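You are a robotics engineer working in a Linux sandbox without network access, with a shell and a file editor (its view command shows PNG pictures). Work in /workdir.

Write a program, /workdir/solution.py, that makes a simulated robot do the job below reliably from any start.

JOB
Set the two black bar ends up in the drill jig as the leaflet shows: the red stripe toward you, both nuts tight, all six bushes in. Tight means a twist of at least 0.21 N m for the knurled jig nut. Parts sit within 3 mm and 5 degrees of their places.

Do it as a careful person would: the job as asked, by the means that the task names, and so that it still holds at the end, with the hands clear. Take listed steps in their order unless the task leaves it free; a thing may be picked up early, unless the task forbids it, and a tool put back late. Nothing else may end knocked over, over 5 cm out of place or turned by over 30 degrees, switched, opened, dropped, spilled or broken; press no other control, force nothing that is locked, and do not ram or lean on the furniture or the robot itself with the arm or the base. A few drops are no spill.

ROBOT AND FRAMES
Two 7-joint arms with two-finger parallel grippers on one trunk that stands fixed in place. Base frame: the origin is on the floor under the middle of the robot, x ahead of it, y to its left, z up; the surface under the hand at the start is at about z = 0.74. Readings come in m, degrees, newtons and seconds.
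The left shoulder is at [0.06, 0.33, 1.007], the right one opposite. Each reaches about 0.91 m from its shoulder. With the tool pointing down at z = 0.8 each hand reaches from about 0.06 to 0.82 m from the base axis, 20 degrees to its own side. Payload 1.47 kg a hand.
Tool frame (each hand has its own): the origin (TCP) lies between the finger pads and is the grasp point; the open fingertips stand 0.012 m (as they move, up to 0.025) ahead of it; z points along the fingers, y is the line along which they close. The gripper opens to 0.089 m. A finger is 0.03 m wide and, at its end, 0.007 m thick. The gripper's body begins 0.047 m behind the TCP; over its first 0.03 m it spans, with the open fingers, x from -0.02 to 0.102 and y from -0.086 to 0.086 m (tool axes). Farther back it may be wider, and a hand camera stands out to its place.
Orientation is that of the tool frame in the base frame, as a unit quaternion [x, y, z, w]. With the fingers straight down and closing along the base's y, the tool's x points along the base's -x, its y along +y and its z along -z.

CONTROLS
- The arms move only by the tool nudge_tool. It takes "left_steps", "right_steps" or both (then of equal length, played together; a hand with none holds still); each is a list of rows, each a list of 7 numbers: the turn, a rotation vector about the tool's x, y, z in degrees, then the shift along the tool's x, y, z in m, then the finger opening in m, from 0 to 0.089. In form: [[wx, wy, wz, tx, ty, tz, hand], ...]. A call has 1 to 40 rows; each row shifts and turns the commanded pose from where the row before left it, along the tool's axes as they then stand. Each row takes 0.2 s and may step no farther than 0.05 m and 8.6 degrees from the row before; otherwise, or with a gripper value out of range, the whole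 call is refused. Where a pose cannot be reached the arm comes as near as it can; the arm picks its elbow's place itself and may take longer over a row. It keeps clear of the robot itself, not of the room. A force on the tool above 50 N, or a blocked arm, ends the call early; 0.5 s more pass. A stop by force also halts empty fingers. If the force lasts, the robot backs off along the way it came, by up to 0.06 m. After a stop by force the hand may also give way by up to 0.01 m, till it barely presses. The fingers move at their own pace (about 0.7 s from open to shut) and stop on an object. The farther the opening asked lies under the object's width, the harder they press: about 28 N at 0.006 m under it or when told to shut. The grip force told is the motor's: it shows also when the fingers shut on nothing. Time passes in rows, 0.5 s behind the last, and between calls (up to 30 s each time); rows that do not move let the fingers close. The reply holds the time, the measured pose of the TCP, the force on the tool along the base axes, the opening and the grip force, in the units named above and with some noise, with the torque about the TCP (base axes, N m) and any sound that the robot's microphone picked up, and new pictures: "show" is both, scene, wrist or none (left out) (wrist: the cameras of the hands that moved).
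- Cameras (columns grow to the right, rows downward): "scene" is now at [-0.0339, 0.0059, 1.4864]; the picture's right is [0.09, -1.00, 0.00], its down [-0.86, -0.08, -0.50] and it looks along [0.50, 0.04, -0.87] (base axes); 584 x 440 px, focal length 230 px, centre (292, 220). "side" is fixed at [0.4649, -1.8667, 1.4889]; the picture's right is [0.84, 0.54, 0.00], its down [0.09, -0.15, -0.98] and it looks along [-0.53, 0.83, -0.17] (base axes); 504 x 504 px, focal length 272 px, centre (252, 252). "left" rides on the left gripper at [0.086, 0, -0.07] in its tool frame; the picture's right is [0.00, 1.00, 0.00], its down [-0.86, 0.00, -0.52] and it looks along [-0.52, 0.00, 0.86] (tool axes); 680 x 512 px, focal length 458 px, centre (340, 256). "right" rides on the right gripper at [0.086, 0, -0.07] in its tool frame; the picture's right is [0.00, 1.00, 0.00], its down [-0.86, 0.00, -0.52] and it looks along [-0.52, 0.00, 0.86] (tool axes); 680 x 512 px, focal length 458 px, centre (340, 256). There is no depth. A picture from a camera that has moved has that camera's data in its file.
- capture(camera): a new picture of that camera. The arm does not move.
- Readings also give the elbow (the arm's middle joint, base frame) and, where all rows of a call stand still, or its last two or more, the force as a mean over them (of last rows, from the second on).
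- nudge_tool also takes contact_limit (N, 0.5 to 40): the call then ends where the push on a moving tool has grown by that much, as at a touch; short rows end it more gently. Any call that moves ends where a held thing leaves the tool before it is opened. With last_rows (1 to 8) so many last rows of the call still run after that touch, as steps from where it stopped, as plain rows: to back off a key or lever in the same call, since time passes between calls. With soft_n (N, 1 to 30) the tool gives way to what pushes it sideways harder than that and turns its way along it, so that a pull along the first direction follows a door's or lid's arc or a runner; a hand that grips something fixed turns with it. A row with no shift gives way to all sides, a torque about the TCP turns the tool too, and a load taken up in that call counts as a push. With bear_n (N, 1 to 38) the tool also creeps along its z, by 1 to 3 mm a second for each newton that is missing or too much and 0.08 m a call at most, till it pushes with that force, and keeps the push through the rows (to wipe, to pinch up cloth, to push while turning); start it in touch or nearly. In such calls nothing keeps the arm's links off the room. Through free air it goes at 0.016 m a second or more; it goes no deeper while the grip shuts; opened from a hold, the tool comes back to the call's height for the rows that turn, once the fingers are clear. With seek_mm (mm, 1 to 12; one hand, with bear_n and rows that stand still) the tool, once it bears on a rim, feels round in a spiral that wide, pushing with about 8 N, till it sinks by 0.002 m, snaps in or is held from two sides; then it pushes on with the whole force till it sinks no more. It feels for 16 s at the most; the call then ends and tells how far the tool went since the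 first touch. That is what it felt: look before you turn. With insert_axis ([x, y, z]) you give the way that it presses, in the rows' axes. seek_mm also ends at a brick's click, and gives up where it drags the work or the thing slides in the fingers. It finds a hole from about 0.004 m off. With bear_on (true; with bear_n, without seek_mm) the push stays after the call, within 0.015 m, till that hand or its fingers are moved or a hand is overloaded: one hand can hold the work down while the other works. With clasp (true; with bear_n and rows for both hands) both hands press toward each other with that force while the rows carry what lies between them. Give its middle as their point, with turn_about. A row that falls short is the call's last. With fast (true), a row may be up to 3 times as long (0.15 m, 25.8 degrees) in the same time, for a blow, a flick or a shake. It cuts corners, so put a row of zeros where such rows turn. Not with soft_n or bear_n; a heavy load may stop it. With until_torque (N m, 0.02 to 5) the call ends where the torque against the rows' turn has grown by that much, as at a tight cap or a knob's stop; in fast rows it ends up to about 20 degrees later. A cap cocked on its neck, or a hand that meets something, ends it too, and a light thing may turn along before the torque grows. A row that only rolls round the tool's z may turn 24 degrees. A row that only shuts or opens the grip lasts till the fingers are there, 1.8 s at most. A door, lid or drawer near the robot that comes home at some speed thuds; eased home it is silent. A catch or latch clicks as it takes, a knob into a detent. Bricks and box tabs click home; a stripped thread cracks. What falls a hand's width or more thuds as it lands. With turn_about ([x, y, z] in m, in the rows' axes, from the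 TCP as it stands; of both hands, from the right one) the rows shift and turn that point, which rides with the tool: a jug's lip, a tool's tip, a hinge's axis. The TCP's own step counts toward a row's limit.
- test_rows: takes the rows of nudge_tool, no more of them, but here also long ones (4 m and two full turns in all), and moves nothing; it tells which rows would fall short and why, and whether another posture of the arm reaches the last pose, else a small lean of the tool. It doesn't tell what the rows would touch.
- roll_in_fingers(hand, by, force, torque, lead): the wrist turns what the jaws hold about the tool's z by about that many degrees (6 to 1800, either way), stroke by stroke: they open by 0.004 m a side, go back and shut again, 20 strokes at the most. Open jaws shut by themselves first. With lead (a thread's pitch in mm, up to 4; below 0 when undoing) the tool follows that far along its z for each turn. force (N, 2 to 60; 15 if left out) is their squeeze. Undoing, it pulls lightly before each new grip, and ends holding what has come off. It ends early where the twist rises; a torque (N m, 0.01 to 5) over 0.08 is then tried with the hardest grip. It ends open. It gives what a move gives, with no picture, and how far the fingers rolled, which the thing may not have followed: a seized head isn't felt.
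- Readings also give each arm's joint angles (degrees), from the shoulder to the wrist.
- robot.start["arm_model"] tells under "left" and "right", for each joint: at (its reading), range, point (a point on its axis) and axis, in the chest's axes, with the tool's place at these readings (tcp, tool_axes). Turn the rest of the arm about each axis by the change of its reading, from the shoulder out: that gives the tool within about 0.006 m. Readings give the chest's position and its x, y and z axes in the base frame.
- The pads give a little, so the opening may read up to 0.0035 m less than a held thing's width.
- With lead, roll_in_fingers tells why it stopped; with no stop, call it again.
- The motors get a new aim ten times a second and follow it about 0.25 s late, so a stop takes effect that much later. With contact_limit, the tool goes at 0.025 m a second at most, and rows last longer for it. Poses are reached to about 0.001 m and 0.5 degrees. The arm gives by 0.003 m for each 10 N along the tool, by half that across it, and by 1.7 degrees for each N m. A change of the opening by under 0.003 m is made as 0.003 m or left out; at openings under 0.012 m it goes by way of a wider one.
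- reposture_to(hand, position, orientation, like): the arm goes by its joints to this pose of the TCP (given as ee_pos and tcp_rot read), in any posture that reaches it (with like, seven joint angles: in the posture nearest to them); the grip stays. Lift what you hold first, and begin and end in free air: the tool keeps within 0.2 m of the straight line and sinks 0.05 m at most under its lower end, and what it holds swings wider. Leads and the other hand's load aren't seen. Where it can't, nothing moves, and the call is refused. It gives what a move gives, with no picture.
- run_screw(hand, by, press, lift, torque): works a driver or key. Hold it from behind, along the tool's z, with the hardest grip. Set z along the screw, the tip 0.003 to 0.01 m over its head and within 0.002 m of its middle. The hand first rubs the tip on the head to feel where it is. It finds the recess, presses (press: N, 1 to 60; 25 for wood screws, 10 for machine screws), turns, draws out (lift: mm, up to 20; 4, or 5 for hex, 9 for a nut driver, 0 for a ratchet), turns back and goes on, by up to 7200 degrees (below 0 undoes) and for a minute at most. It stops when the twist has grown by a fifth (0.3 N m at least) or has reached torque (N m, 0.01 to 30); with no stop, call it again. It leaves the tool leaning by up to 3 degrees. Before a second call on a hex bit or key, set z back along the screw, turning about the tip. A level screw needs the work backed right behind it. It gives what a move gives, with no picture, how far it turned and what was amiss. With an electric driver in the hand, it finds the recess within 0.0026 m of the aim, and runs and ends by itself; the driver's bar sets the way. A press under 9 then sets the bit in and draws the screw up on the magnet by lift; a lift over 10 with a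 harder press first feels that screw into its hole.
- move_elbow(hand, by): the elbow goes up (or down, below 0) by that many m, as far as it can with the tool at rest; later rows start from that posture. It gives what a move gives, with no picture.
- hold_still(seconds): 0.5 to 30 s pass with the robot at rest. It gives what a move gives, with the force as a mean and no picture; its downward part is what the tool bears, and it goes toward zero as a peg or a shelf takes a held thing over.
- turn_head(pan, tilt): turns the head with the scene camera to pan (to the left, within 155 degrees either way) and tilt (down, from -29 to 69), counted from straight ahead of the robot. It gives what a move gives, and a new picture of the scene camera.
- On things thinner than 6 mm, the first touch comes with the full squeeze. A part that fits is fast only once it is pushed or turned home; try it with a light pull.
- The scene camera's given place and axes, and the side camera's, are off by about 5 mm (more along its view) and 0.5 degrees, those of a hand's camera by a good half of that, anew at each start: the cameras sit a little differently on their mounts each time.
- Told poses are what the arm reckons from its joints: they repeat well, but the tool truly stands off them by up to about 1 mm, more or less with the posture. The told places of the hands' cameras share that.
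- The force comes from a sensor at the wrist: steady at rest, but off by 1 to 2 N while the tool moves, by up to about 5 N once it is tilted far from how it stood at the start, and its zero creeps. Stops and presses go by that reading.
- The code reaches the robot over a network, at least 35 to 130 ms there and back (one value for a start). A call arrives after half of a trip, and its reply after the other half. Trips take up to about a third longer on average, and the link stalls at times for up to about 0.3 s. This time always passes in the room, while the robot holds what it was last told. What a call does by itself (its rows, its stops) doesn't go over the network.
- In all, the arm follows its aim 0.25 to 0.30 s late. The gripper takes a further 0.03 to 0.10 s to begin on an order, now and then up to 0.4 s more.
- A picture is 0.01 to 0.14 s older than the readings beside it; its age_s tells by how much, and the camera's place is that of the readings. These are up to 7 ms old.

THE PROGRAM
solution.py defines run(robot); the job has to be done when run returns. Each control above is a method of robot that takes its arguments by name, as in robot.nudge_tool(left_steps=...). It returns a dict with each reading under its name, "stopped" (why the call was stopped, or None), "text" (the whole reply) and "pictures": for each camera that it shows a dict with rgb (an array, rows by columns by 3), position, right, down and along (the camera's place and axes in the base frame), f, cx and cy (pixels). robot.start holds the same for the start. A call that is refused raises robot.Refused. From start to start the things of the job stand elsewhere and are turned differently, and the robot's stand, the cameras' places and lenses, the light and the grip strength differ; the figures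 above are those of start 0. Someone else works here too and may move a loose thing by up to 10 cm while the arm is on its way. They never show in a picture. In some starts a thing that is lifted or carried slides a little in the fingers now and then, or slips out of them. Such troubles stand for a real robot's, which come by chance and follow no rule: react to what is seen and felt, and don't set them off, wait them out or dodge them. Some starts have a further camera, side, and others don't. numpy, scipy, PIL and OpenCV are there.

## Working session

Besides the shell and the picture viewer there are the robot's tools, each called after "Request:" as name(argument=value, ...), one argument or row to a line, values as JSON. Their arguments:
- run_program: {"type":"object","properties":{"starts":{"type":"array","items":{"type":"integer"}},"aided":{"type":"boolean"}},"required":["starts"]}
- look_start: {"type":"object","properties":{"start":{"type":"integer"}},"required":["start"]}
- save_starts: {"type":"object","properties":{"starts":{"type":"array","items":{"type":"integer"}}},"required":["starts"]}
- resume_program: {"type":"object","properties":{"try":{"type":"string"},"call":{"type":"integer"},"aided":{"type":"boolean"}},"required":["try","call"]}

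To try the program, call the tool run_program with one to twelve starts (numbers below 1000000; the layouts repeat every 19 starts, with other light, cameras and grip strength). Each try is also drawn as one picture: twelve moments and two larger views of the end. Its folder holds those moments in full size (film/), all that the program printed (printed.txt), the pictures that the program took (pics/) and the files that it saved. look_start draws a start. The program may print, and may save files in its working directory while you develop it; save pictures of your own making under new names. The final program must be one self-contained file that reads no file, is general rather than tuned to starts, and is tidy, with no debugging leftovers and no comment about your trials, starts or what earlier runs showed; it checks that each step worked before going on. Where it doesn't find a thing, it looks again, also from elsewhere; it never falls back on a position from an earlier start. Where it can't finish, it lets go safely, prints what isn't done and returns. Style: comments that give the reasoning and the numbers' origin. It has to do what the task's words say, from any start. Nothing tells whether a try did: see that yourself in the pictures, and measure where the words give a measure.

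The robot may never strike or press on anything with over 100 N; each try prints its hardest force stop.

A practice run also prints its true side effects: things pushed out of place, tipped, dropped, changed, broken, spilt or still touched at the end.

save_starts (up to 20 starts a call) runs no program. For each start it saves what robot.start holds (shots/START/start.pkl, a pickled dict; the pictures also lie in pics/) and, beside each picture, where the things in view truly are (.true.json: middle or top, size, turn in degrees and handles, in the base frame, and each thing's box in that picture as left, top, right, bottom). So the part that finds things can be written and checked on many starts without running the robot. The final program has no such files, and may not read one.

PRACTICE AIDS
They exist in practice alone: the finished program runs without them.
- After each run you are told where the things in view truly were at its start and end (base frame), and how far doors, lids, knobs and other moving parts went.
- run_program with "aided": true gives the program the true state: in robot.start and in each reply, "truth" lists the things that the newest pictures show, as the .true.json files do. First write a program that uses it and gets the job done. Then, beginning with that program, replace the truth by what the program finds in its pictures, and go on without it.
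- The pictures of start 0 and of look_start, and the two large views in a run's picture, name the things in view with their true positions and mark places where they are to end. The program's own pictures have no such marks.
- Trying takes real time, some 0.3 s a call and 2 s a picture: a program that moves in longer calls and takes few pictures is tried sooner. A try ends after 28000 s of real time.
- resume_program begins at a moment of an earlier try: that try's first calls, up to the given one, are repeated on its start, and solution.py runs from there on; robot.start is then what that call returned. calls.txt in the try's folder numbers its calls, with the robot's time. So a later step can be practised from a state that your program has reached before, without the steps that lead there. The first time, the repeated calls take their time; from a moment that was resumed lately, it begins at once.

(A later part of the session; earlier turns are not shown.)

View /workdir/v/a.png

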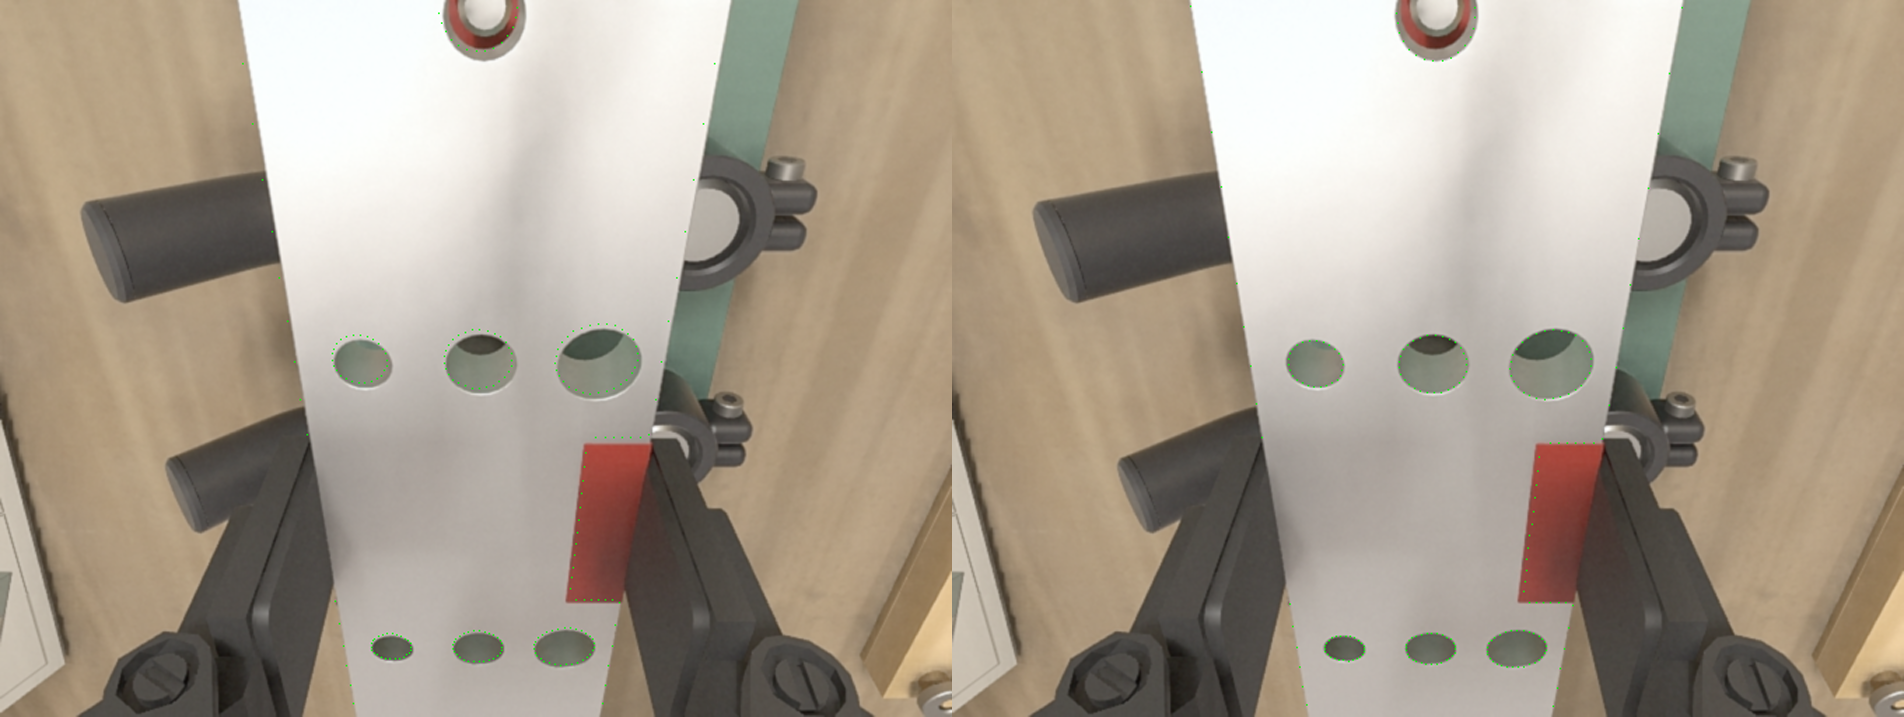

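```bash
cd /workdir && wc -l src/*.py && cat src/p0_head.py src/p5_rig.py
```

```text
   73 src/p0_head.py
   96 src/p1_arm.py
  237 src/p2_shapes.py
  124 src/p3_view.py
  158 src/p4_fit.py
  203 src/p5_rig.py
  128 src/p6_parts.py
  377 src/p7_job.py
 1396 total
"""Sets two black bar ends up in the drill jig, in the order of the leaflet.

Everything is found with the two hand cameras: colour gives a part's rough
place, and its edges, fitted to a model of its shape, give the exact one.
Lengths are in metres and poses are 4 x 4 matrices in the base frame.  The
parts' and the gripper's sizes were measured in close pictures of them.
"""
from dataclasses import dataclass
from functools import cache, cached_property

import cv2
import numpy as np
from scipy.spatial import ConvexHull, cKDTree
from scipy.spatial.transform import Rotation

MM = 0.001
BENCH = 0.74                # height of the bench top
HANDS = ("left", "right")
UP = np.array([0.0, 0.0, 1.0])


class Trouble(Exception):
    """A step didn't work; the text says what was seen or felt."""


# --------------------------------------------------------------------- poses

def pose(x=0.0, y=0.0, z=0.0, yaw=0.0, pitch=0.0, roll=0.0):
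    """A shift, and turns in degrees about z, then the new y, then the new x."""
    out = np.eye(4)
    out[:3, :3] = Rotation.from_euler("ZYX", [yaw, pitch, roll], degrees=True).as_matrix()
    out[:3, 3] = x, y, z
    return out


def tool_pose(x, y, z, yaw=0.0, lean=0.0):
    """Fingers down, the camera facing along yaw; lean lowers the camera's look."""
    return pose(x, y, z, yaw, lean) @ np.diag([-1.0, 1.0, -1.0, 1.0])


def shifted(frame, shift):
    out = frame.copy()
    out[:3, 3] += shift
    return out


def at_height(frame, z):
    return shifted(frame, UP * (z - frame[2, 3]))


def apply(frame, points):
    return points @ frame[:3, :3].T + frame[:3, 3]


def inverse(frame):
    return np.linalg.inv(frame)


def yaw_of(frame):
    return np.degrees(np.arctan2(frame[1, 0], frame[0, 0]))


def turn_between(first, second):
    """The turn from one pose to another, in degrees about the first one's axes."""
    return Rotation.from_matrix(first[:3, :3].T @ second[:3, :3]).as_rotvec(degrees=True)


def distance(first, second):
    return np.linalg.norm(first[:3, 3] - second[:3, 3])


def unit(vectors):
    return vectors / np.maximum(np.linalg.norm(vectors, axis=-1, keepdims=True), 1e-12)
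# ---------------------------------------------------------------- the robot

OPEN = 0.089
OVER_ALL = JIG_TOP + (STUD_TOP + 8) * MM    # nothing on the bench but the leaflets is as tall


class Room:
    """What the arms have to keep off: the wall on the left, and the leaflets."""

    def __init__(self, views):
        # The wall stands 20 mm beyond the bench's left edge.
        bench = blobs(grow(grow(chart(views, "bench", BENCH), -2), 2), 1)[0]
        self.edge = np.percentile(np.where(bench, MAP[..., 1], -1).max(1)[bench.any(1)], 90)
        self.wall = self.edge + 20 * MM
        self.leaflets = cKDTree(np.zeros((0, 3)))
        self.area = None

    def survey(self, views):
        """Finds the part of the bench where things may lie, and the leaflets behind it."""
        bench = blobs(grow(grow(chart(views, "bench", BENCH), -2), 2), 1)[0]
        # In places the floor before the bench has its colour, too.
        front = np.percentile(np.where(bench, MAP[..., 0], 9).min(0)[bench.any(0)], 65)
        top = chart(views, "any", BENCH) & (MAP[..., 0] > front) & (MAP[..., 1] < self.edge - 0.005)
        # The leaflets are all that is over 60 mm wide behind the jig.
        jig = MAP[blobs(chart(views, "green", JIG_TOP), 1)[0]].mean(0)
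        covered = top & ~bench & (MAP[..., 0] > jig[0] + 0.085)
        wide = covered & grow(cv2.morphologyEx(covered.astype(np.uint8), cv2.MORPH_OPEN, np.ones((31, 31))), 6)
        self.area = grow(top & ~np.maximum.accumulate(wide), -7)
        # They are 265 mm tall and lean back by 20 degrees.
        columns = np.flatnonzero(wide.any(0))[::2]
        foot = MAP[wide.argmax(0)[columns], columns] + UP * BENCH
        slope = np.outer(np.arange(0, 0.27, 0.005), (np.tan(np.radians(20)), 0, 1))
        self.leaflets = cKDTree((foot[:, None] + slope).reshape(-1, 3))

    def gaps(self, centres, radii):
        """How far balls are from the wall and the leaflets."""
        near = self.leaflets.query(centres, distance_upper_bound=0.15)[0]
        return np.minimum(self.wall - centres[..., 1], near) - radii


class Hand:
    """One arm with its gripper and camera.  The two hands share the newest readings."""

    def __init__(self, robot, name, readings):
        self.robot, self.name, self.readings = robot, name, readings
        self.arm, self.camera = Arm(robot.start, name), Camera()
        self.side = 1 if name == "left" else -1
        self.opening = OPEN             # as last asked for
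        self.aim = self.tool            # the pose last asked for; rows start from there
        self.part = self.grip = None    # what it holds, and how
        self.room = self.other = None
        self.at_work = True             # if not, plans count on the other arm's making way
        # Out of the other arm's way: the left hand goes up, since the wall is beside it.
        self.berth = tool_pose(0.30, 0.30, 1.3, 180) if name == "left" else tool_pose(0.30, -0.42, 1.15, 60)
        self.parked = self.arm.postures([self.berth])[0][:, 0]

    def read(self, what):
        return np.array(self.readings[f"{self.name}_{what}"])

    @property
    def tool(self):
        out = shifted(np.eye(4), self.read("ee_pos"))
        out[:3, :3] = Rotation.from_quat(self.read("tcp_rot")).as_matrix()
        return out

    frame = tool                        # as the base of what it holds

    @property
    def angles(self):
        return np.radians(self.read("joint angles"))

    def call(self, control, **arguments):
        reply = getattr(self.robot, control)(**arguments)
        self.readings.update(reply)
        if self.part and not self.grip.fits(self.read("width")):
            part = self.part
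            self.let_go(None)
            raise Trouble(f"the {part} has left the fingers")
        return reply

    def let_go(self, base):
        """Notes that what it held now rests on base."""
        self.part.pass_to(base)
        self.part = self.grip = None

    def nudge(self, rows, **options):
        rows = [[float(value) for value in (*row, self.opening)] for row in rows]
        return self.call("nudge_tool", **{f"{self.name}_steps": rows}, **options)

    def rows_to(self, goal, step):
        turn, shift = turn_between(self.aim, goal), goal[:3, 3] - self.aim[:3, 3]
        count = int(np.clip(np.ceil(max(np.linalg.norm(shift) / step, np.linalg.norm(turn) / 8)), 1, 40))
        turned = Rotation.from_rotvec(np.outer(np.arange(count) / count, turn), degrees=True)
        return [(*turn / count, *shift / count @ self.aim[:3, :3] @ axes) for axes in turned.as_matrix()]

    def move(self, goal, step=0.025):
        """Goes straight to a pose through free air, by so much a row."""
        rows, self.aim = self.rows_to(goal, step), goal
        stopped = self.nudge(rows)["stopped"]
        if stopped:
            self.aim = self.tool
            raise Trouble(f"the {self.name} hand was stopped: {stopped}")

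    def feel(self, goal, step, force):
        """Goes straight toward a pose till it meets so many N; tells whether it did."""
        way = unit(goal[:3, 3] - self.aim[:3, 3])
        rows, self.aim = self.rows_to(goal, step), goal
        touched = self.nudge(rows, contact_limit=force)["stopped"] is not None
        if touched:                     # the aim stays on its line, as far along as the tool got
            self.aim = shifted(goal, way * (way @ (self.tool[:3, 3] - goal[:3, 3])))
        return touched

    def settle(self, goal):
        """Goes to a pose, and takes out some of the up to 1 mm that the arm misses it by."""
        self.move(goal, 3 * MM)
        for _ in range(3):
            miss = (self.tool[:3, 3] - goal[:3, 3]) * (1, 1, 0)
            if np.linalg.norm(miss) < 0.45 * MM:
                return
            self.aim = shifted(self.aim, 0.6 * miss)
            self.move(goal)

    def set_fingers(self, opening):
        self.opening = float(np.clip(opening, 0, OPEN))
        self.nudge(np.zeros((2, 6)))
        return float(self.read("width"))

    def view(self, reply):
        return View(reply["pictures"][self.name], self.camera, self.tool, float(self.read("width")))

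    def look(self):
        """Takes a picture once the arm has come to rest."""
        return self.view(self.nudge(np.zeros((1, 6)), show="wrist"))

    # Longer ways are gone by the joints, since only so the elbow's place can be chosen.

    def balls(self, angles, opening=None):
        carried = hand_balls(opening or self.read("width"))
        if self.part:
            corners = apply(self.part.place, self.part.shape.corners)
            carried = np.vstack([carried, np.pad(corners, ((0, 0), (0, 1)))])
        return self.arm.balls(angles, carried)

    def gaps(self, angles, opening=None):
        """For each posture, how far the arm is from the room and the other arm, and its lowest point."""
        centres, radii = self.balls(angles, opening)
        others, their_radii = self.other.balls(self.other.angles[None] if self.at_work else self.other.parked)
        apart = np.linalg.norm(centres[:, :, None] - others[0], axis=3) - their_radii
        gaps = np.minimum(self.room.gaps(centres, radii), apart.min(2) - radii - 0.02)
        return gaps, (centres[..., 2] - radii).min(1)

    def rate(self, goals, opening=None):
        """The postures [goal, swivel] for the goals, and their costs (infinite: of no use)."""
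        angles, good = self.arm.postures(goals)
        gaps = self.gaps(angles[good], opening)[0]
        limits = self.arm.limits
        spare = np.minimum(angles[good] - limits[:, 0], limits[:, 1] - angles[good]).min(1)
        # The elbow (the first eight balls) may end 25 mm from where it is meant to.
        cramped = np.exp(-gaps.min(1) / 0.015) + np.exp(-gaps[:, 1:8].min(1) / 0.04)
        costs = np.full(good.shape, np.inf)
        costs[good] = np.where(gaps.min(1) < 0, np.inf, 4 * cramped + 4 * np.exp(-spare / 0.2)
                               + 0.5 * np.abs(angles[good][:, 2]))
        return angles, costs

    def passable(self, stops):
        """Whether the way through some postures keeps 15 mm off everything, or as far as its ends do."""
        stops = [self.angles, *stops]
        gaps, lowest = self.gaps(np.vstack([np.linspace(a, b, 25) for a, b in zip(stops, stops[1:])]))
        gaps = gaps.min(1)
        return gaps.min() > min(0.017, gaps[0], gaps[-1]) - 0.002 and lowest.min() > min(OVER_ALL, lowest[0] - MM)

    def travel(self, goal, *later):
        """Goes to a pose, in a posture that also suits the poses that are to follow."""
        angles, costs = self.rate([goal, *later])
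        costs = costs.max(0) + 0.2 * np.abs(angles[0] - self.angles)[:, :6].sum(1)
        ends = [angles[0, i] for i in np.argsort(costs)[:3] if np.isfinite(costs[i])]
        hubs, hub_costs = self.rate([tool_pose(0.38, self.side * 0.17, 1.05)])
        hubs = hubs[0, np.isfinite(hub_costs[0])]
        for end in ends:
            detours = [[np.append(hub[:6], roll), end] for hub in hubs
                       for roll in ((self.angles[6] + end[6]) / 2, self.angles[6], end[6])]
            for stops in [[end]] + detours:
                if self.passable(stops) and all(self._reposture(stop) for stop in stops):
                    return
        raise Trouble(f"the {self.name} arm finds no clear way to {goal[:3, 3].round(3)}")

    def _reposture(self, angles):
        goal = self.arm.forward(angles[None])[0][0]
        try:
            stopped = self.call("reposture_to", hand=self.name, position=goal[:3, 3].tolist(),
                                orientation=Rotation.from_matrix(goal[:3, :3]).as_quat().tolist(),
                                like=np.degrees(angles).tolist())["stopped"]
        except self.robot.Refused:
            return False
        finally:
            self.aim = goal if distance(goal, self.tool) < 2 * MM else self.tool
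        if stopped:
            raise Trouble(f"the {self.name} arm was stopped on its way: {stopped}")
        return True

    def park(self):
        self.travel(self.berth)
        self.at_work, self.other.at_work = False, True
```

```bash
cd /workdir && cat src/p6_parts.py
```

```text
# ----------------------------------------------------------------- the parts

@dataclass
class Grip:
    """A way to hold a part: the width between the pads, and the tool in the part's frame."""
    width: float
    tool: np.ndarray
    cost: float

    @property
    def wide(self):
        """The opening on the way there and back: 3.5 mm to spare on either side."""
        return self.width + 7 * MM

    @property
    def shut(self):
        """The opening that gives the full squeeze."""
        return self.width - 7 * MM

    def fits(self, opening):
        """Whether the part is between the pads, which give by up to 3.5 mm."""
        return -4.5 * MM < opening - self.width < 1.5 * MM


ASIDE = 5               # the cost of a grip that serves only to set a part down elsewhere


def grips(width, tips, yaws=(0,), x=0, y=0, cost=0):
    """Grips from above, with the fingertips so far over the part's underside (mm)."""
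    z = tips * MM + tip_length(width * MM)
    return [Grip(width * MM, tool_pose(x * MM, y * MM, z, yaw), cost) for yaw in yaws]


@dataclass(eq=False)
class Kind:
    name: str
    shape: Shape
    colour: str
    repeats: int        # it is the same after every so many degrees about its z
    grips: list
    depth: float        # mm from where it enters its seat to where it is home
    pitch: float = 0.0  # how it lies on the bench

    @property
    def turns(self):
        return [pose(yaw=yaw) for yaw in range(0, 360, self.repeats)]

    def stances(self, z=BENCH):
        return [pose(z=z, yaw=yaw, pitch=self.pitch) for yaw in range(0, self.repeats, 4 if self.repeats > ROUND else ROUND)]


ROUND = 15              # a round part is tried from every 15 degrees
SPIGOT = Kind("spigot", spigot_shape(), "metal", ROUND, grips(22, 30), 16)
# In its pocket a saddle can be held only by its ends: beside it stands a stud.
SADDLE = Kind("saddle", saddle_shape(), "metal", 180, grips(30, 11, [90]) + grips(44, 16, cost=ASIDE), 8)
# Held by the ring, a bar end is put on the spigot most exactly.
BAR = Kind("bar end", bar_shape(), "black", 360,
           grips(32.6, 6, (0, 180)) + grips(22, 5, (0, 180), x=60, cost=ASIDE), 22, pitch=1.3)
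SLEEVE = Kind("sleeve", ring_shape(0, 35, 10, 5), "red", ROUND, grips(20, 22), STUD_TOP)
PLATE = Kind("bridge plate", plate_shape(), "metal", 360,
             [grip for y in (0, 10, -10, 20, -20, 30, -30) for grip in grips(56, 3, (90, -90), y=y, cost=abs(y) / 10)],
             STUD_TOP - 35)
WASHER = Kind("washer", ring_shape(0, 5, 11.5, 5), "metal", ROUND, grips(23, 1), STUD_TOP - 47)
NUT = Kind("nut", nut_shape(), "black", ROUND, grips(29.5, 6), STUD_TOP - 52)
SMALL = Kind("small bush", bush_shape(6, 2.7), "metal", ROUND, grips(12, 13), 11)
MIDDLE = Kind("middle bush", bush_shape(7, 3.7), "black", ROUND, grips(14, 13), 11)
LARGE = Kind("large bush", bush_shape(8, 4.7), "brass", ROUND, grips(16, 13), 11)
BUSHES = (SMALL, MIDDLE, LARGE)

# What stands in the parts block: how far from its middle, either way, and how high over its top (mm).
IN_BLOCK = {SPIGOT: (150, -15), WASHER: (205, 9), SMALL: (100, -10), MIDDLE: (60, -10), LARGE: (20, -10)}


@dataclass(eq=False)
class Step:
    """A part's place in the jig's frame, or for a bush in the plate's."""
    kind: Kind
    seat: np.ndarray

    def __str__(self):
        return {-1: "right ", 0: "", 1: "left "}[np.sign(self.seat[1, 3])] + self.kind.name


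# In the leaflet's order (mm).  The small bushes lie farthest from the stripe.
STEPS = [Step(kind, pose(x * MM, side * y * MM, z * MM)) for kind, x, y, z in (
    (SPIGOT, HOLE_X, LANE_Y, -16), (SADDLE, POCKET_X, LANE_Y, -8), (BAR, HOLE_X, LANE_Y, 10.3),
    (SLEEVE, POCKET_X, STUD_Y, 0), (PLATE, POCKET_X, 0, 35), (WASHER, POCKET_X, STUD_Y, 47),
    (NUT, POCKET_X, STUD_Y, 52), (SMALL, 18, LANE_Y, 1), (MIDDLE, 0, LANE_Y, 1), (LARGE, -18, LANE_Y, 1))
    for side in ((1, -1) if y else (0,))]


class Part(Thing):
    def __init__(self, kind, frame, base=None):
        super().__init__(kind.shape, frame, base)
        self.kind = kind

    def __str__(self):
        return self.kind.name


def find(kind, views, known, area, stances=None):
    """The best match for a kind of part among what isn't known yet, or None.

    The share of edges met times the agreement in colour is 0.4 to 1 for a true
    part, and 0.25 at most for what only resembles one.
    """
    best = (0.3, None)
    for frame in search(kind.shape, kind.colour, stances or kind.stances(), views, known, area)[:4]:
        part = Part(kind, frame)
        if kind is PLATE:               # only the stripe tells its front from its back
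            part.frame = max((frame, frame @ pose(yaw=180)),
                             key=lambda turned: agreement(Thing(STRIPE, turned), "red", views, []))
        score = fit(part, views, (3, 3, 0.5, 0, 0, 4), known) * agreement(part, kind.colour, views, known)
        if score > best[0]:
            best = score, part
    return best[1]


def strays(views, known, area):
    """Points in whatever else stands on the bench (nothing there is over 75 mm tall)."""
    plain = [view.mask("bench") & ~view.mask("beech") for view in views]
    other = [grow(grow(view.clear & ~bench & ~view.covered(known, 4), -3), 3) for view, bench in zip(views, plain)]
    points, standing = [], area
    for z in BENCH + np.arange(2, 76, 4) * MM:
        standing = standing & np.any([view.on_map(mask, z) > 0.5 for view, mask in zip(views, other)], axis=0)
        standing &= np.all([view.on_map(grow(grow(mask, -4), 4), z) < 0.5 for view, mask in zip(views, plain)], axis=0)
        points.append(MAP[standing] + UP * z)
    return np.vstack(points)
```

```bash
cd /workdir && cat src/p7_job.py
```

```text
# ----------------------------------------------------------- knowing the bench

CARRY = 0.91            # the TCP's height on the way: the longest part then clears the studs by 20 mm


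class Bench:
    """The two hands, and all that they have found on the bench."""

    def __init__(self, robot):
        readings = dict(robot.start)
        self.left, self.right = self.hands = [Hand(robot, name, readings) for name in HANDS]
        self.start_views = [hand.view(robot.start) for hand in self.hands]
        self.room = Room(self.start_views)
        for hand, other in zip(self.hands, self.hands[::-1]):
            hand.room, hand.other = self.room, other
        self.hand = self.left           # the one at work; the other is parked
        self.jig = self.block = None
        self.jig_by = {}                # where each arm reckons the jig to be
        self.parts = []                 # those that are still to go in
        self.done = {}                  # those that are in, by their steps
        self.strays = np.zeros((0, 3))

    @property
    def known(self):
        return [thing for thing in (self.jig, self.block, *self.parts, *self.done.values()) if thing]

    def begin(self):
        self.right.park()
        views = self.overview()
        self.room.survey(views + self.start_views)
        stances = [pose(z=JIG_TOP, yaw=yaw) for yaw in range(-20, 21, 2)]
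        self.jig = Thing(JIG, search(JIG, "green", stances, views, [], self.room.area)[0])
        self.change_to(self.left)
        self.take_stock(views)

    def overview(self):
        """Four pictures from 0.4 m up, two looking left and two right, show the whole work."""
        views = []
        self.left.set_fingers(OPEN)
        for y, yaw in ((self.room.wall - 0.2, 90), (0.08, 90), (-0.05, -90), (0.2, -90)):
            self.left.travel(tool_pose(0.47, y, 1.08, yaw, lean=10))
            views.append(self.left.look())
        return views

    def change_to(self, hand):
        if hand is not self.hand:
            self.hand.park()
            self.hand = hand
        if hand not in self.jig_by:
            self.calibrate(hand)
        self.jig.frame = self.jig_by[hand]

    def calibrate(self, hand):
        """Learns how a camera sits on its hand, from four pictures of the jig with only the wrist turned."""
        away = self.jig.frame[:2, 3] - hand.arm.shoulder[:2]
        spot = hand.arm.shoulder[:2] + unit(away) * min(np.linalg.norm(away), 0.64)
        views = []
        for turn in (45, 135, 225, 315):    # at 0 the wrist would be at its stop
            hand.travel(tool_pose(*spot, 0.94, np.degrees(np.arctan2(away[1], away[0])) + turn))
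            views.append(hand.look())
        if fit(self.jig, views, (10, 10, 0, 0, 0, 2), self.known, reach=14, calibrate=True) < 0.5:
            raise Trouble(f"the {hand.name} camera doesn't show the jig as it should be")
        self.jig_by[hand] = self.jig.frame

    def take_stock(self, views):
        """Finds the block and the loose parts anew."""
        area = self.room.area
        self.parts = [part for part in self.parts if part.base is not None]
        stances = [pose(z=BLOCK_TOP, yaw=yaw) for yaw in range(-20, 21)]
        frame = search(BLOCK, "beech", stances, views, [self.jig], area)[0]
        if self.block is None:
            self.block = Thing(BLOCK, frame)
            self.parts = [Part(kind, frame @ pose(0, side * y * MM, z * MM), self.block)
                          for kind, (y, z) in IN_BLOCK.items() for side in (1, -1)]
        self.block.frame = frame
        fit(self.block, views, (3, 15, 0.5, 0, 0, 2), self.known, reach=16)
        for kind in (PLATE, BAR, SLEEVE, SADDLE, NUT, *IN_BLOCK):
            for _ in range(self.missing(kind)):
                part = find(kind, views, self.known, area)
                if part:
                    self.parts.append(part)
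        self.strays = strays(views, self.known, area)

    def missing(self, kind):
        wanted = sum(step.kind is kind and step not in self.done for step in STEPS)
        return wanted - sum(part.kind is kind for part in self.parts)

    # Choosing how to take hold

    def obstacles(self, part, around, reach=0.18):
        """Points on everything but a part, as far round a place as the hand reaches."""
        points = np.vstack([self.strays] + [thing.skin for thing in self.known if thing is not part])
        return points[np.linalg.norm(points[:, :2] - around[:2, 3], axis=1) < reach]

    def best_turn(self, hand, part, frame, grip):
        """Of the like poses of a part at a place, the one in which a grip suits a hand best; and the cost."""
        frames = [frame @ turn for turn in part.kind.turns]
        tools = [turned @ grip.tool for turned in frames]
        points, shape = self.obstacles(part, frame), hand_shape(grip.wide)
        gaps = np.array([shape.outside(apply(inverse(tool), points)).min(initial=1) for tool in tools])
        if gaps.max() < 0.5 * MM:
            return np.inf, None
        angles, costs = hand.rate(tools + [at_height(tool, CARRY) for tool in tools], grip.wide)
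        costs = costs.reshape(2, len(tools), -1).max(0) + 0.1 * np.abs(angles[:len(tools), :, 6] - hand.angles[6])
        costs = np.where(gaps < 0.5 * MM, np.inf, costs.min(1) + 6 * np.exp(-gaps / (3 * MM)))
        return costs.min(), frames[costs.argmin()]

    def plan(self, part, source, target, aside=False):
        """The hand, grip and like pose of a part that suit both its source and its target, or None."""
        best = (np.inf, None)
        for hand in (self.hand, self.hand.other):
            for grip in part.kind.grips:
                # A change of hands takes time, and the right one has farther to reach.
                cost = grip.cost + 3 * (hand is not self.hand) + (hand is self.right)
                if cost < best[0] and (aside or grip.cost < ASIDE):
                    taking, frame = self.best_turn(hand, part, source, grip)
                    cost += taking
                    if cost < best[0]:
                        cost += self.best_turn(hand, part, target, grip)[0]
                    if cost < best[0]:
                        best = cost, (hand, grip, frame)
        return best[1]

    def free_spots(self, part):
        """Places for a part on the bench: the roomiest, and of those the nearest to the jig, first."""
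        ghosts = [apply(self.jig.frame @ step.seat, BAR.shape.skin) for step in STEPS if step.kind is BAR]
        taken = cKDTree(np.vstack([self.obstacles(part, self.jig.frame, 1), *ghosts,
                                   MAP[grow(self.room.area, 16) & ~grow(self.room.area, 15)]])[:, :2])
        cells = MAP[::10, ::10][self.room.area[::10, ::10]]
        spots = []
        for yaw in range(0, part.kind.repeats, 45):
            stance = pose(z=BENCH, yaw=yaw, pitch=part.kind.pitch)
            outline = apply(stance, part.shape.skin[::len(part.shape.skin) // 60])
            room = taken.query((cells[:, None] + outline)[..., :2])[0].min(1)
            costs = 0.1 * np.linalg.norm(cells[:, :2] - self.jig.frame[:2, 3], axis=1) - np.minimum(room, 0.04)
            spots += [(cost, shifted(stance, cell)) for cost, cell, gap in zip(costs, cells, room) if gap > 0.01]
        return [frame for _, frame in sorted(spots, key=lambda spot: spot[0])]


# ------------------------------------------------------------------- the job

class Job(Bench):
    def work(self):
        if self.jig is None:
            self.begin()
        for step in STEPS:
            if step not in self.done:
                self.carry_out(step)
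        self.hand.park()

    def carry_out(self, step):
        """Does a step.  Whatever goes wrong, it frees the hand, looks over the bench and tries again."""
        for attempt in range(5):
            try:
                if attempt:
                    self.free_hand()
                    self.change_to(self.left)
                    self.take_stock(self.overview())
                if step.kind is BAR:
                    self.clear_the_way()
                self.bring(step)
                return
            except Trouble as trouble:
                print(f"{step}: {trouble}")
        raise Trouble(f"the {step} doesn't go in")

    def base_for(self, step):
        if step.kind in BUSHES:
            return next(part for part in self.done.values() if part.kind is PLATE)
        return self.jig

    def bring(self, step):
        # Of two parts, the one that lies farther left goes to the left side, which comes first.
        part = max((part for part in self.parts if part.kind is step.kind),
                   key=lambda part: part.frame[1, 3], default=None)
        if part is None:
            raise Trouble("none is to be seen")
        base = self.base_for(step)
        if self.plan(part, part.frame, base.frame @ step.seat) is None:
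            self.move_aside(part, base.frame @ step.seat)
        self.take(part, base.frame @ step.seat)
        self.insert(base, step.seat)
        self.confirm(part, base, step.seat)
        self.parts.remove(part)
        self.done[step] = part

    def clear_the_way(self):
        """Moves the parts out that the bar ends, which overhang the jig, would hem in."""
        ghosts = [Part(BAR, self.jig.frame @ step.seat) for step in STEPS if step.kind is BAR]
        for part in [part for part in self.parts if part.base is None and part.kind is not BAR]:
            points = np.vstack([ghost.skin for ghost in ghosts])
            if np.linalg.norm(points[:, :2] - part.frame[:2, 3], axis=1).min() < 0.09:
                self.parts += ghosts
                hemmed_in = self.plan(part, part.frame, part.frame) is None
                self.parts = self.parts[:-2]
                if hemmed_in and self.plan(part, part.frame, part.frame, aside=True):
                    self.move_aside(part, at_height(self.jig.frame, OVER_ALL))

    def move_aside(self, part, target):
        """Sets a part down at a free place, from where it can be taken to its target."""
        if self.plan(part, part.frame, part.frame, aside=True):
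            for spot in self.free_spots(part)[:120:6]:
                if self.plan(part, spot, target) and self.plan(part, part.frame, spot, aside=True):
                    self.take(part, spot, aside=True)
                    self.put_down(spot)
                    return
        raise Trouble(f"no hand can take the {part}")

    # Taking

    def take(self, part, target, aside=False):
        choice = self.plan(part, part.frame, target, aside)
        if choice is None:
            raise Trouble(f"no hand can take the {part}")
        hand, grip, part.frame = choice
        self.change_to(hand)
        tool = part.frame @ grip.tool
        hand.set_fingers(grip.wide)
        hand.travel(at_height(tool, CARRY), tool)
        views = [hand.look()]
        self.expect(part, views, (4, 4, 0.5, 0, 0, 4), reach=12)
        # Stop with the fingertips 8 mm over it, and look again.
        over = part.shape.corners[:, 2].max() + 8 * MM + tip_length(grip.wide) - grip.tool[2, 3]
        if hand.feel(shifted(part.frame @ grip.tool, UP * over), 5 * MM, 6):
            raise Trouble(f"the fingers met something over the {part}")
        views.append(hand.look())
        self.expect(part, views, (1, 1, 0.4, 0, 0, 1))
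        tool = part.frame @ grip.tool
        hand.move(shifted(tool, UP * over))
        if hand.feel(tool, 3 * MM, 6):
            raise Trouble(f"the fingers met something beside the {part}")
        width = hand.set_fingers(grip.shut)
        if not grip.fits(width):
            raise Trouble(f"the fingers shut to {width / MM:.1f} mm on the {part}")
        hand.part, hand.grip = part, grip
        part.pass_to(hand)
        part.place = shifted(part.place, (0, -(part.place @ grip.tool)[1, 3], 0))    # the pads have centred it
        hand.move(shifted(hand.aim, UP * 18 * MM), 4 * MM)
        hand.move(at_height(hand.aim, CARRY))

    def expect(self, part, views, slack, **options):
        """Finds a part exactly, near where it is thought to be."""
        slack = (*slack[:5], slack[5] * (part.kind.repeats > ROUND))
        share = fit(part, views, slack, self.known, **options)
        if share < 0.45 or share * agreement(part, part.kind.colour, views, self.known) < 0:
            raise Trouble(f"the {part} isn't where it was")

    # Setting down

    def hover(self, frame, height):
        """Brings the held part so many mm over a pose, and sees how it sits in the fingers.

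        Gives the picture, and which of the part's like poses the hand holds it for.
        """
        hand, part = self.hand, self.hand.part
        cost, frame = self.best_turn(hand, part, frame, hand.grip)
        if not np.isfinite(cost):
            raise Trouble(f"the hand can't bring the {part} there")
        tool = frame @ inverse(part.place)
        hand.travel(at_height(tool, CARRY), tool)
        if hand.feel(shifted(tool, UP * height * MM), 5 * MM, 6):
            raise Trouble(f"the {part} met something on its way down")
        return self.see_hold(), frame

    def see_hold(self):
        """A part may have slid down between the pads, or swung about the line between them."""
        hand, part = self.hand, self.hand.part
        view = hand.look()
        pads = hand.tool @ pose(z=tip_length(hand.grip.width) - 5 * MM)
        starts = [shifted(pads @ pose(pitch=pitch) @ inverse(pads) @ part.frame, UP * -slid * MM)
                  for pitch in (0, 6, -6, 12, -12) for slid in (0, 3, 6, -3)]
        if refit(part, starts, [view], (0.5, 0.3, 1.2, 0.5, 2, 0.7), self.known, pivot=pads, reach=8) < 0.45:
            raise Trouble(f"the {part} isn't in the fingers as it was")
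        return view

    def insert(self, base, seat):
        hand, part = self.hand, self.hand.part
        depth = part.kind.depth
        view, frame = self.hover(base.frame @ seat, depth + 12)
        seat = inverse(base.frame) @ frame
        fit(base, [view], (1, 1, 0.5, 0, 0, 0.3), self.known)

        def tool(height):
            return shifted(base.frame @ seat @ inverse(part.place), UP * height * MM)

        def short():
            return (part.frame[2, 3] - (base.frame @ seat)[2, 3]) / MM

        hand.settle(tool(depth + 2.5))
        # The chamfers lead it in from about 1 mm off, which takes some 7 N sideways.
        touched = hand.feel(tool(depth - 5), 1.5 * MM, 12)
        note("   mouth", touched, round(short(), 2), ((part.frame - base.frame @ seat)[:2, 3] / MM).round(2))
        if touched and short() > depth - 3:
            hand.nudge(np.zeros((2, 6)), bear_n=10, seek_mm=3)
            hand.aim = hand.tool
            note("   sought", round(short(), 2), ((part.frame - base.frame @ seat)[:2, 3] / MM).round(2))
            hand.move(tool(short() + 0.5))
            touched = False
        if not touched and short() > 6:
            touched = hand.feel(tool(4), 3 * MM, 8 if part.kind is NUT else 12)
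        if not touched:
            hand.feel(tool(-5), 1.5 * MM, 8 if part.kind is NUT else 12)
        note("   home", round(short(), 2), ((part.frame - base.frame @ seat)[:2, 3] / MM).round(2))
        grip = hand.grip
        hand.let_go(base)
        if part.kind is NUT:
            self.tighten()
        part.place = seat
        self.withdraw(grip)

    def put_down(self, spot):
        hand, part = self.hand, self.hand.part
        frame = self.hover(spot, 15)[1]
        hand.move(shifted(frame @ inverse(part.place), UP * 6 * MM), 4 * MM)
        hand.feel(shifted(hand.aim, UP * -12 * MM), 1.5 * MM, 4)
        grip = hand.grip
        hand.let_go(None)
        part.frame = frame
        self.withdraw(grip)

    def withdraw(self, grip):
        hand = self.hand
        hand.set_fingers(grip.wide)
        hand.move(shifted(hand.aim, UP * 25 * MM), 5 * MM)

    def free_hand(self):
        """Sets down what the hand holds, and lifts it clear."""
        hand = self.hand
        if hand.part:
            hand.move(at_height(hand.aim, CARRY), 10 * MM)
            for spot in self.free_spots(hand.part)[:120:6]:
                if np.isfinite(self.best_turn(hand, hand.part, spot, hand.grip)[0]):
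                    self.put_down(spot)
                    break
        hand.set_fingers(max(hand.opening, hand.read("width") + 7 * MM))
        self.rise()

    def rise(self):
        if self.hand.aim[2, 3] < CARRY:
            self.hand.move(at_height(self.hand.aim, CARRY))

    def tighten(self):
        hand = self.hand
        for _ in range(6):
            stopped = hand.call("roll_in_fingers", hand=hand.name, by=1800, force=20, torque=0.3, lead=1.25)["stopped"]
            hand.aim = hand.tool
            if stopped:
                break

    def confirm(self, part, base, seat):
        """Sees that a part is home."""
        hand = self.hand
        home = part.frame
        for attempt in range(3):
            view = hand.look()
            share = refit(part, [shifted(home, UP * up * MM) for up in (0, 3, 6, 9)], [view],
                          (0.6, 0.6, 1.5, 1.5, 1.5, 1), self.known, reach=8)
            off = inverse(home) @ part.frame
            note("   seen", round(share, 2), (off[:3, 3] / MM).round(2), turn_between(home, part.frame).round(1))
            if part.kind not in BUSHES or off[2, 3] < 1.5 * MM:
                break
            # Press it home with the shut fingers.
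            over = at_height(hand.aim, part.frame[2, 3] + 22 * MM + tip_length(0))
            opening = hand.opening
            hand.set_fingers(0)
            hand.move(shifted(over, UP * 4 * MM), 4 * MM)
            for force in (5, 10, 20, 30):
                hand.feel(at_height(over, home[2, 3] + 22 * MM + tip_length(0) - 12 * MM), 1 * MM, force)
                note("   pressed", force, round((hand.tool[2, 3] - tip_length(0) - 22 * MM - home[2, 3]) / MM, 2))
            hand.move(shifted(over, UP * 15 * MM), 5 * MM)
            hand.set_fingers(opening)
        part.frame = home
        self.rise()


def run(robot):
    Job(robot).work()
```

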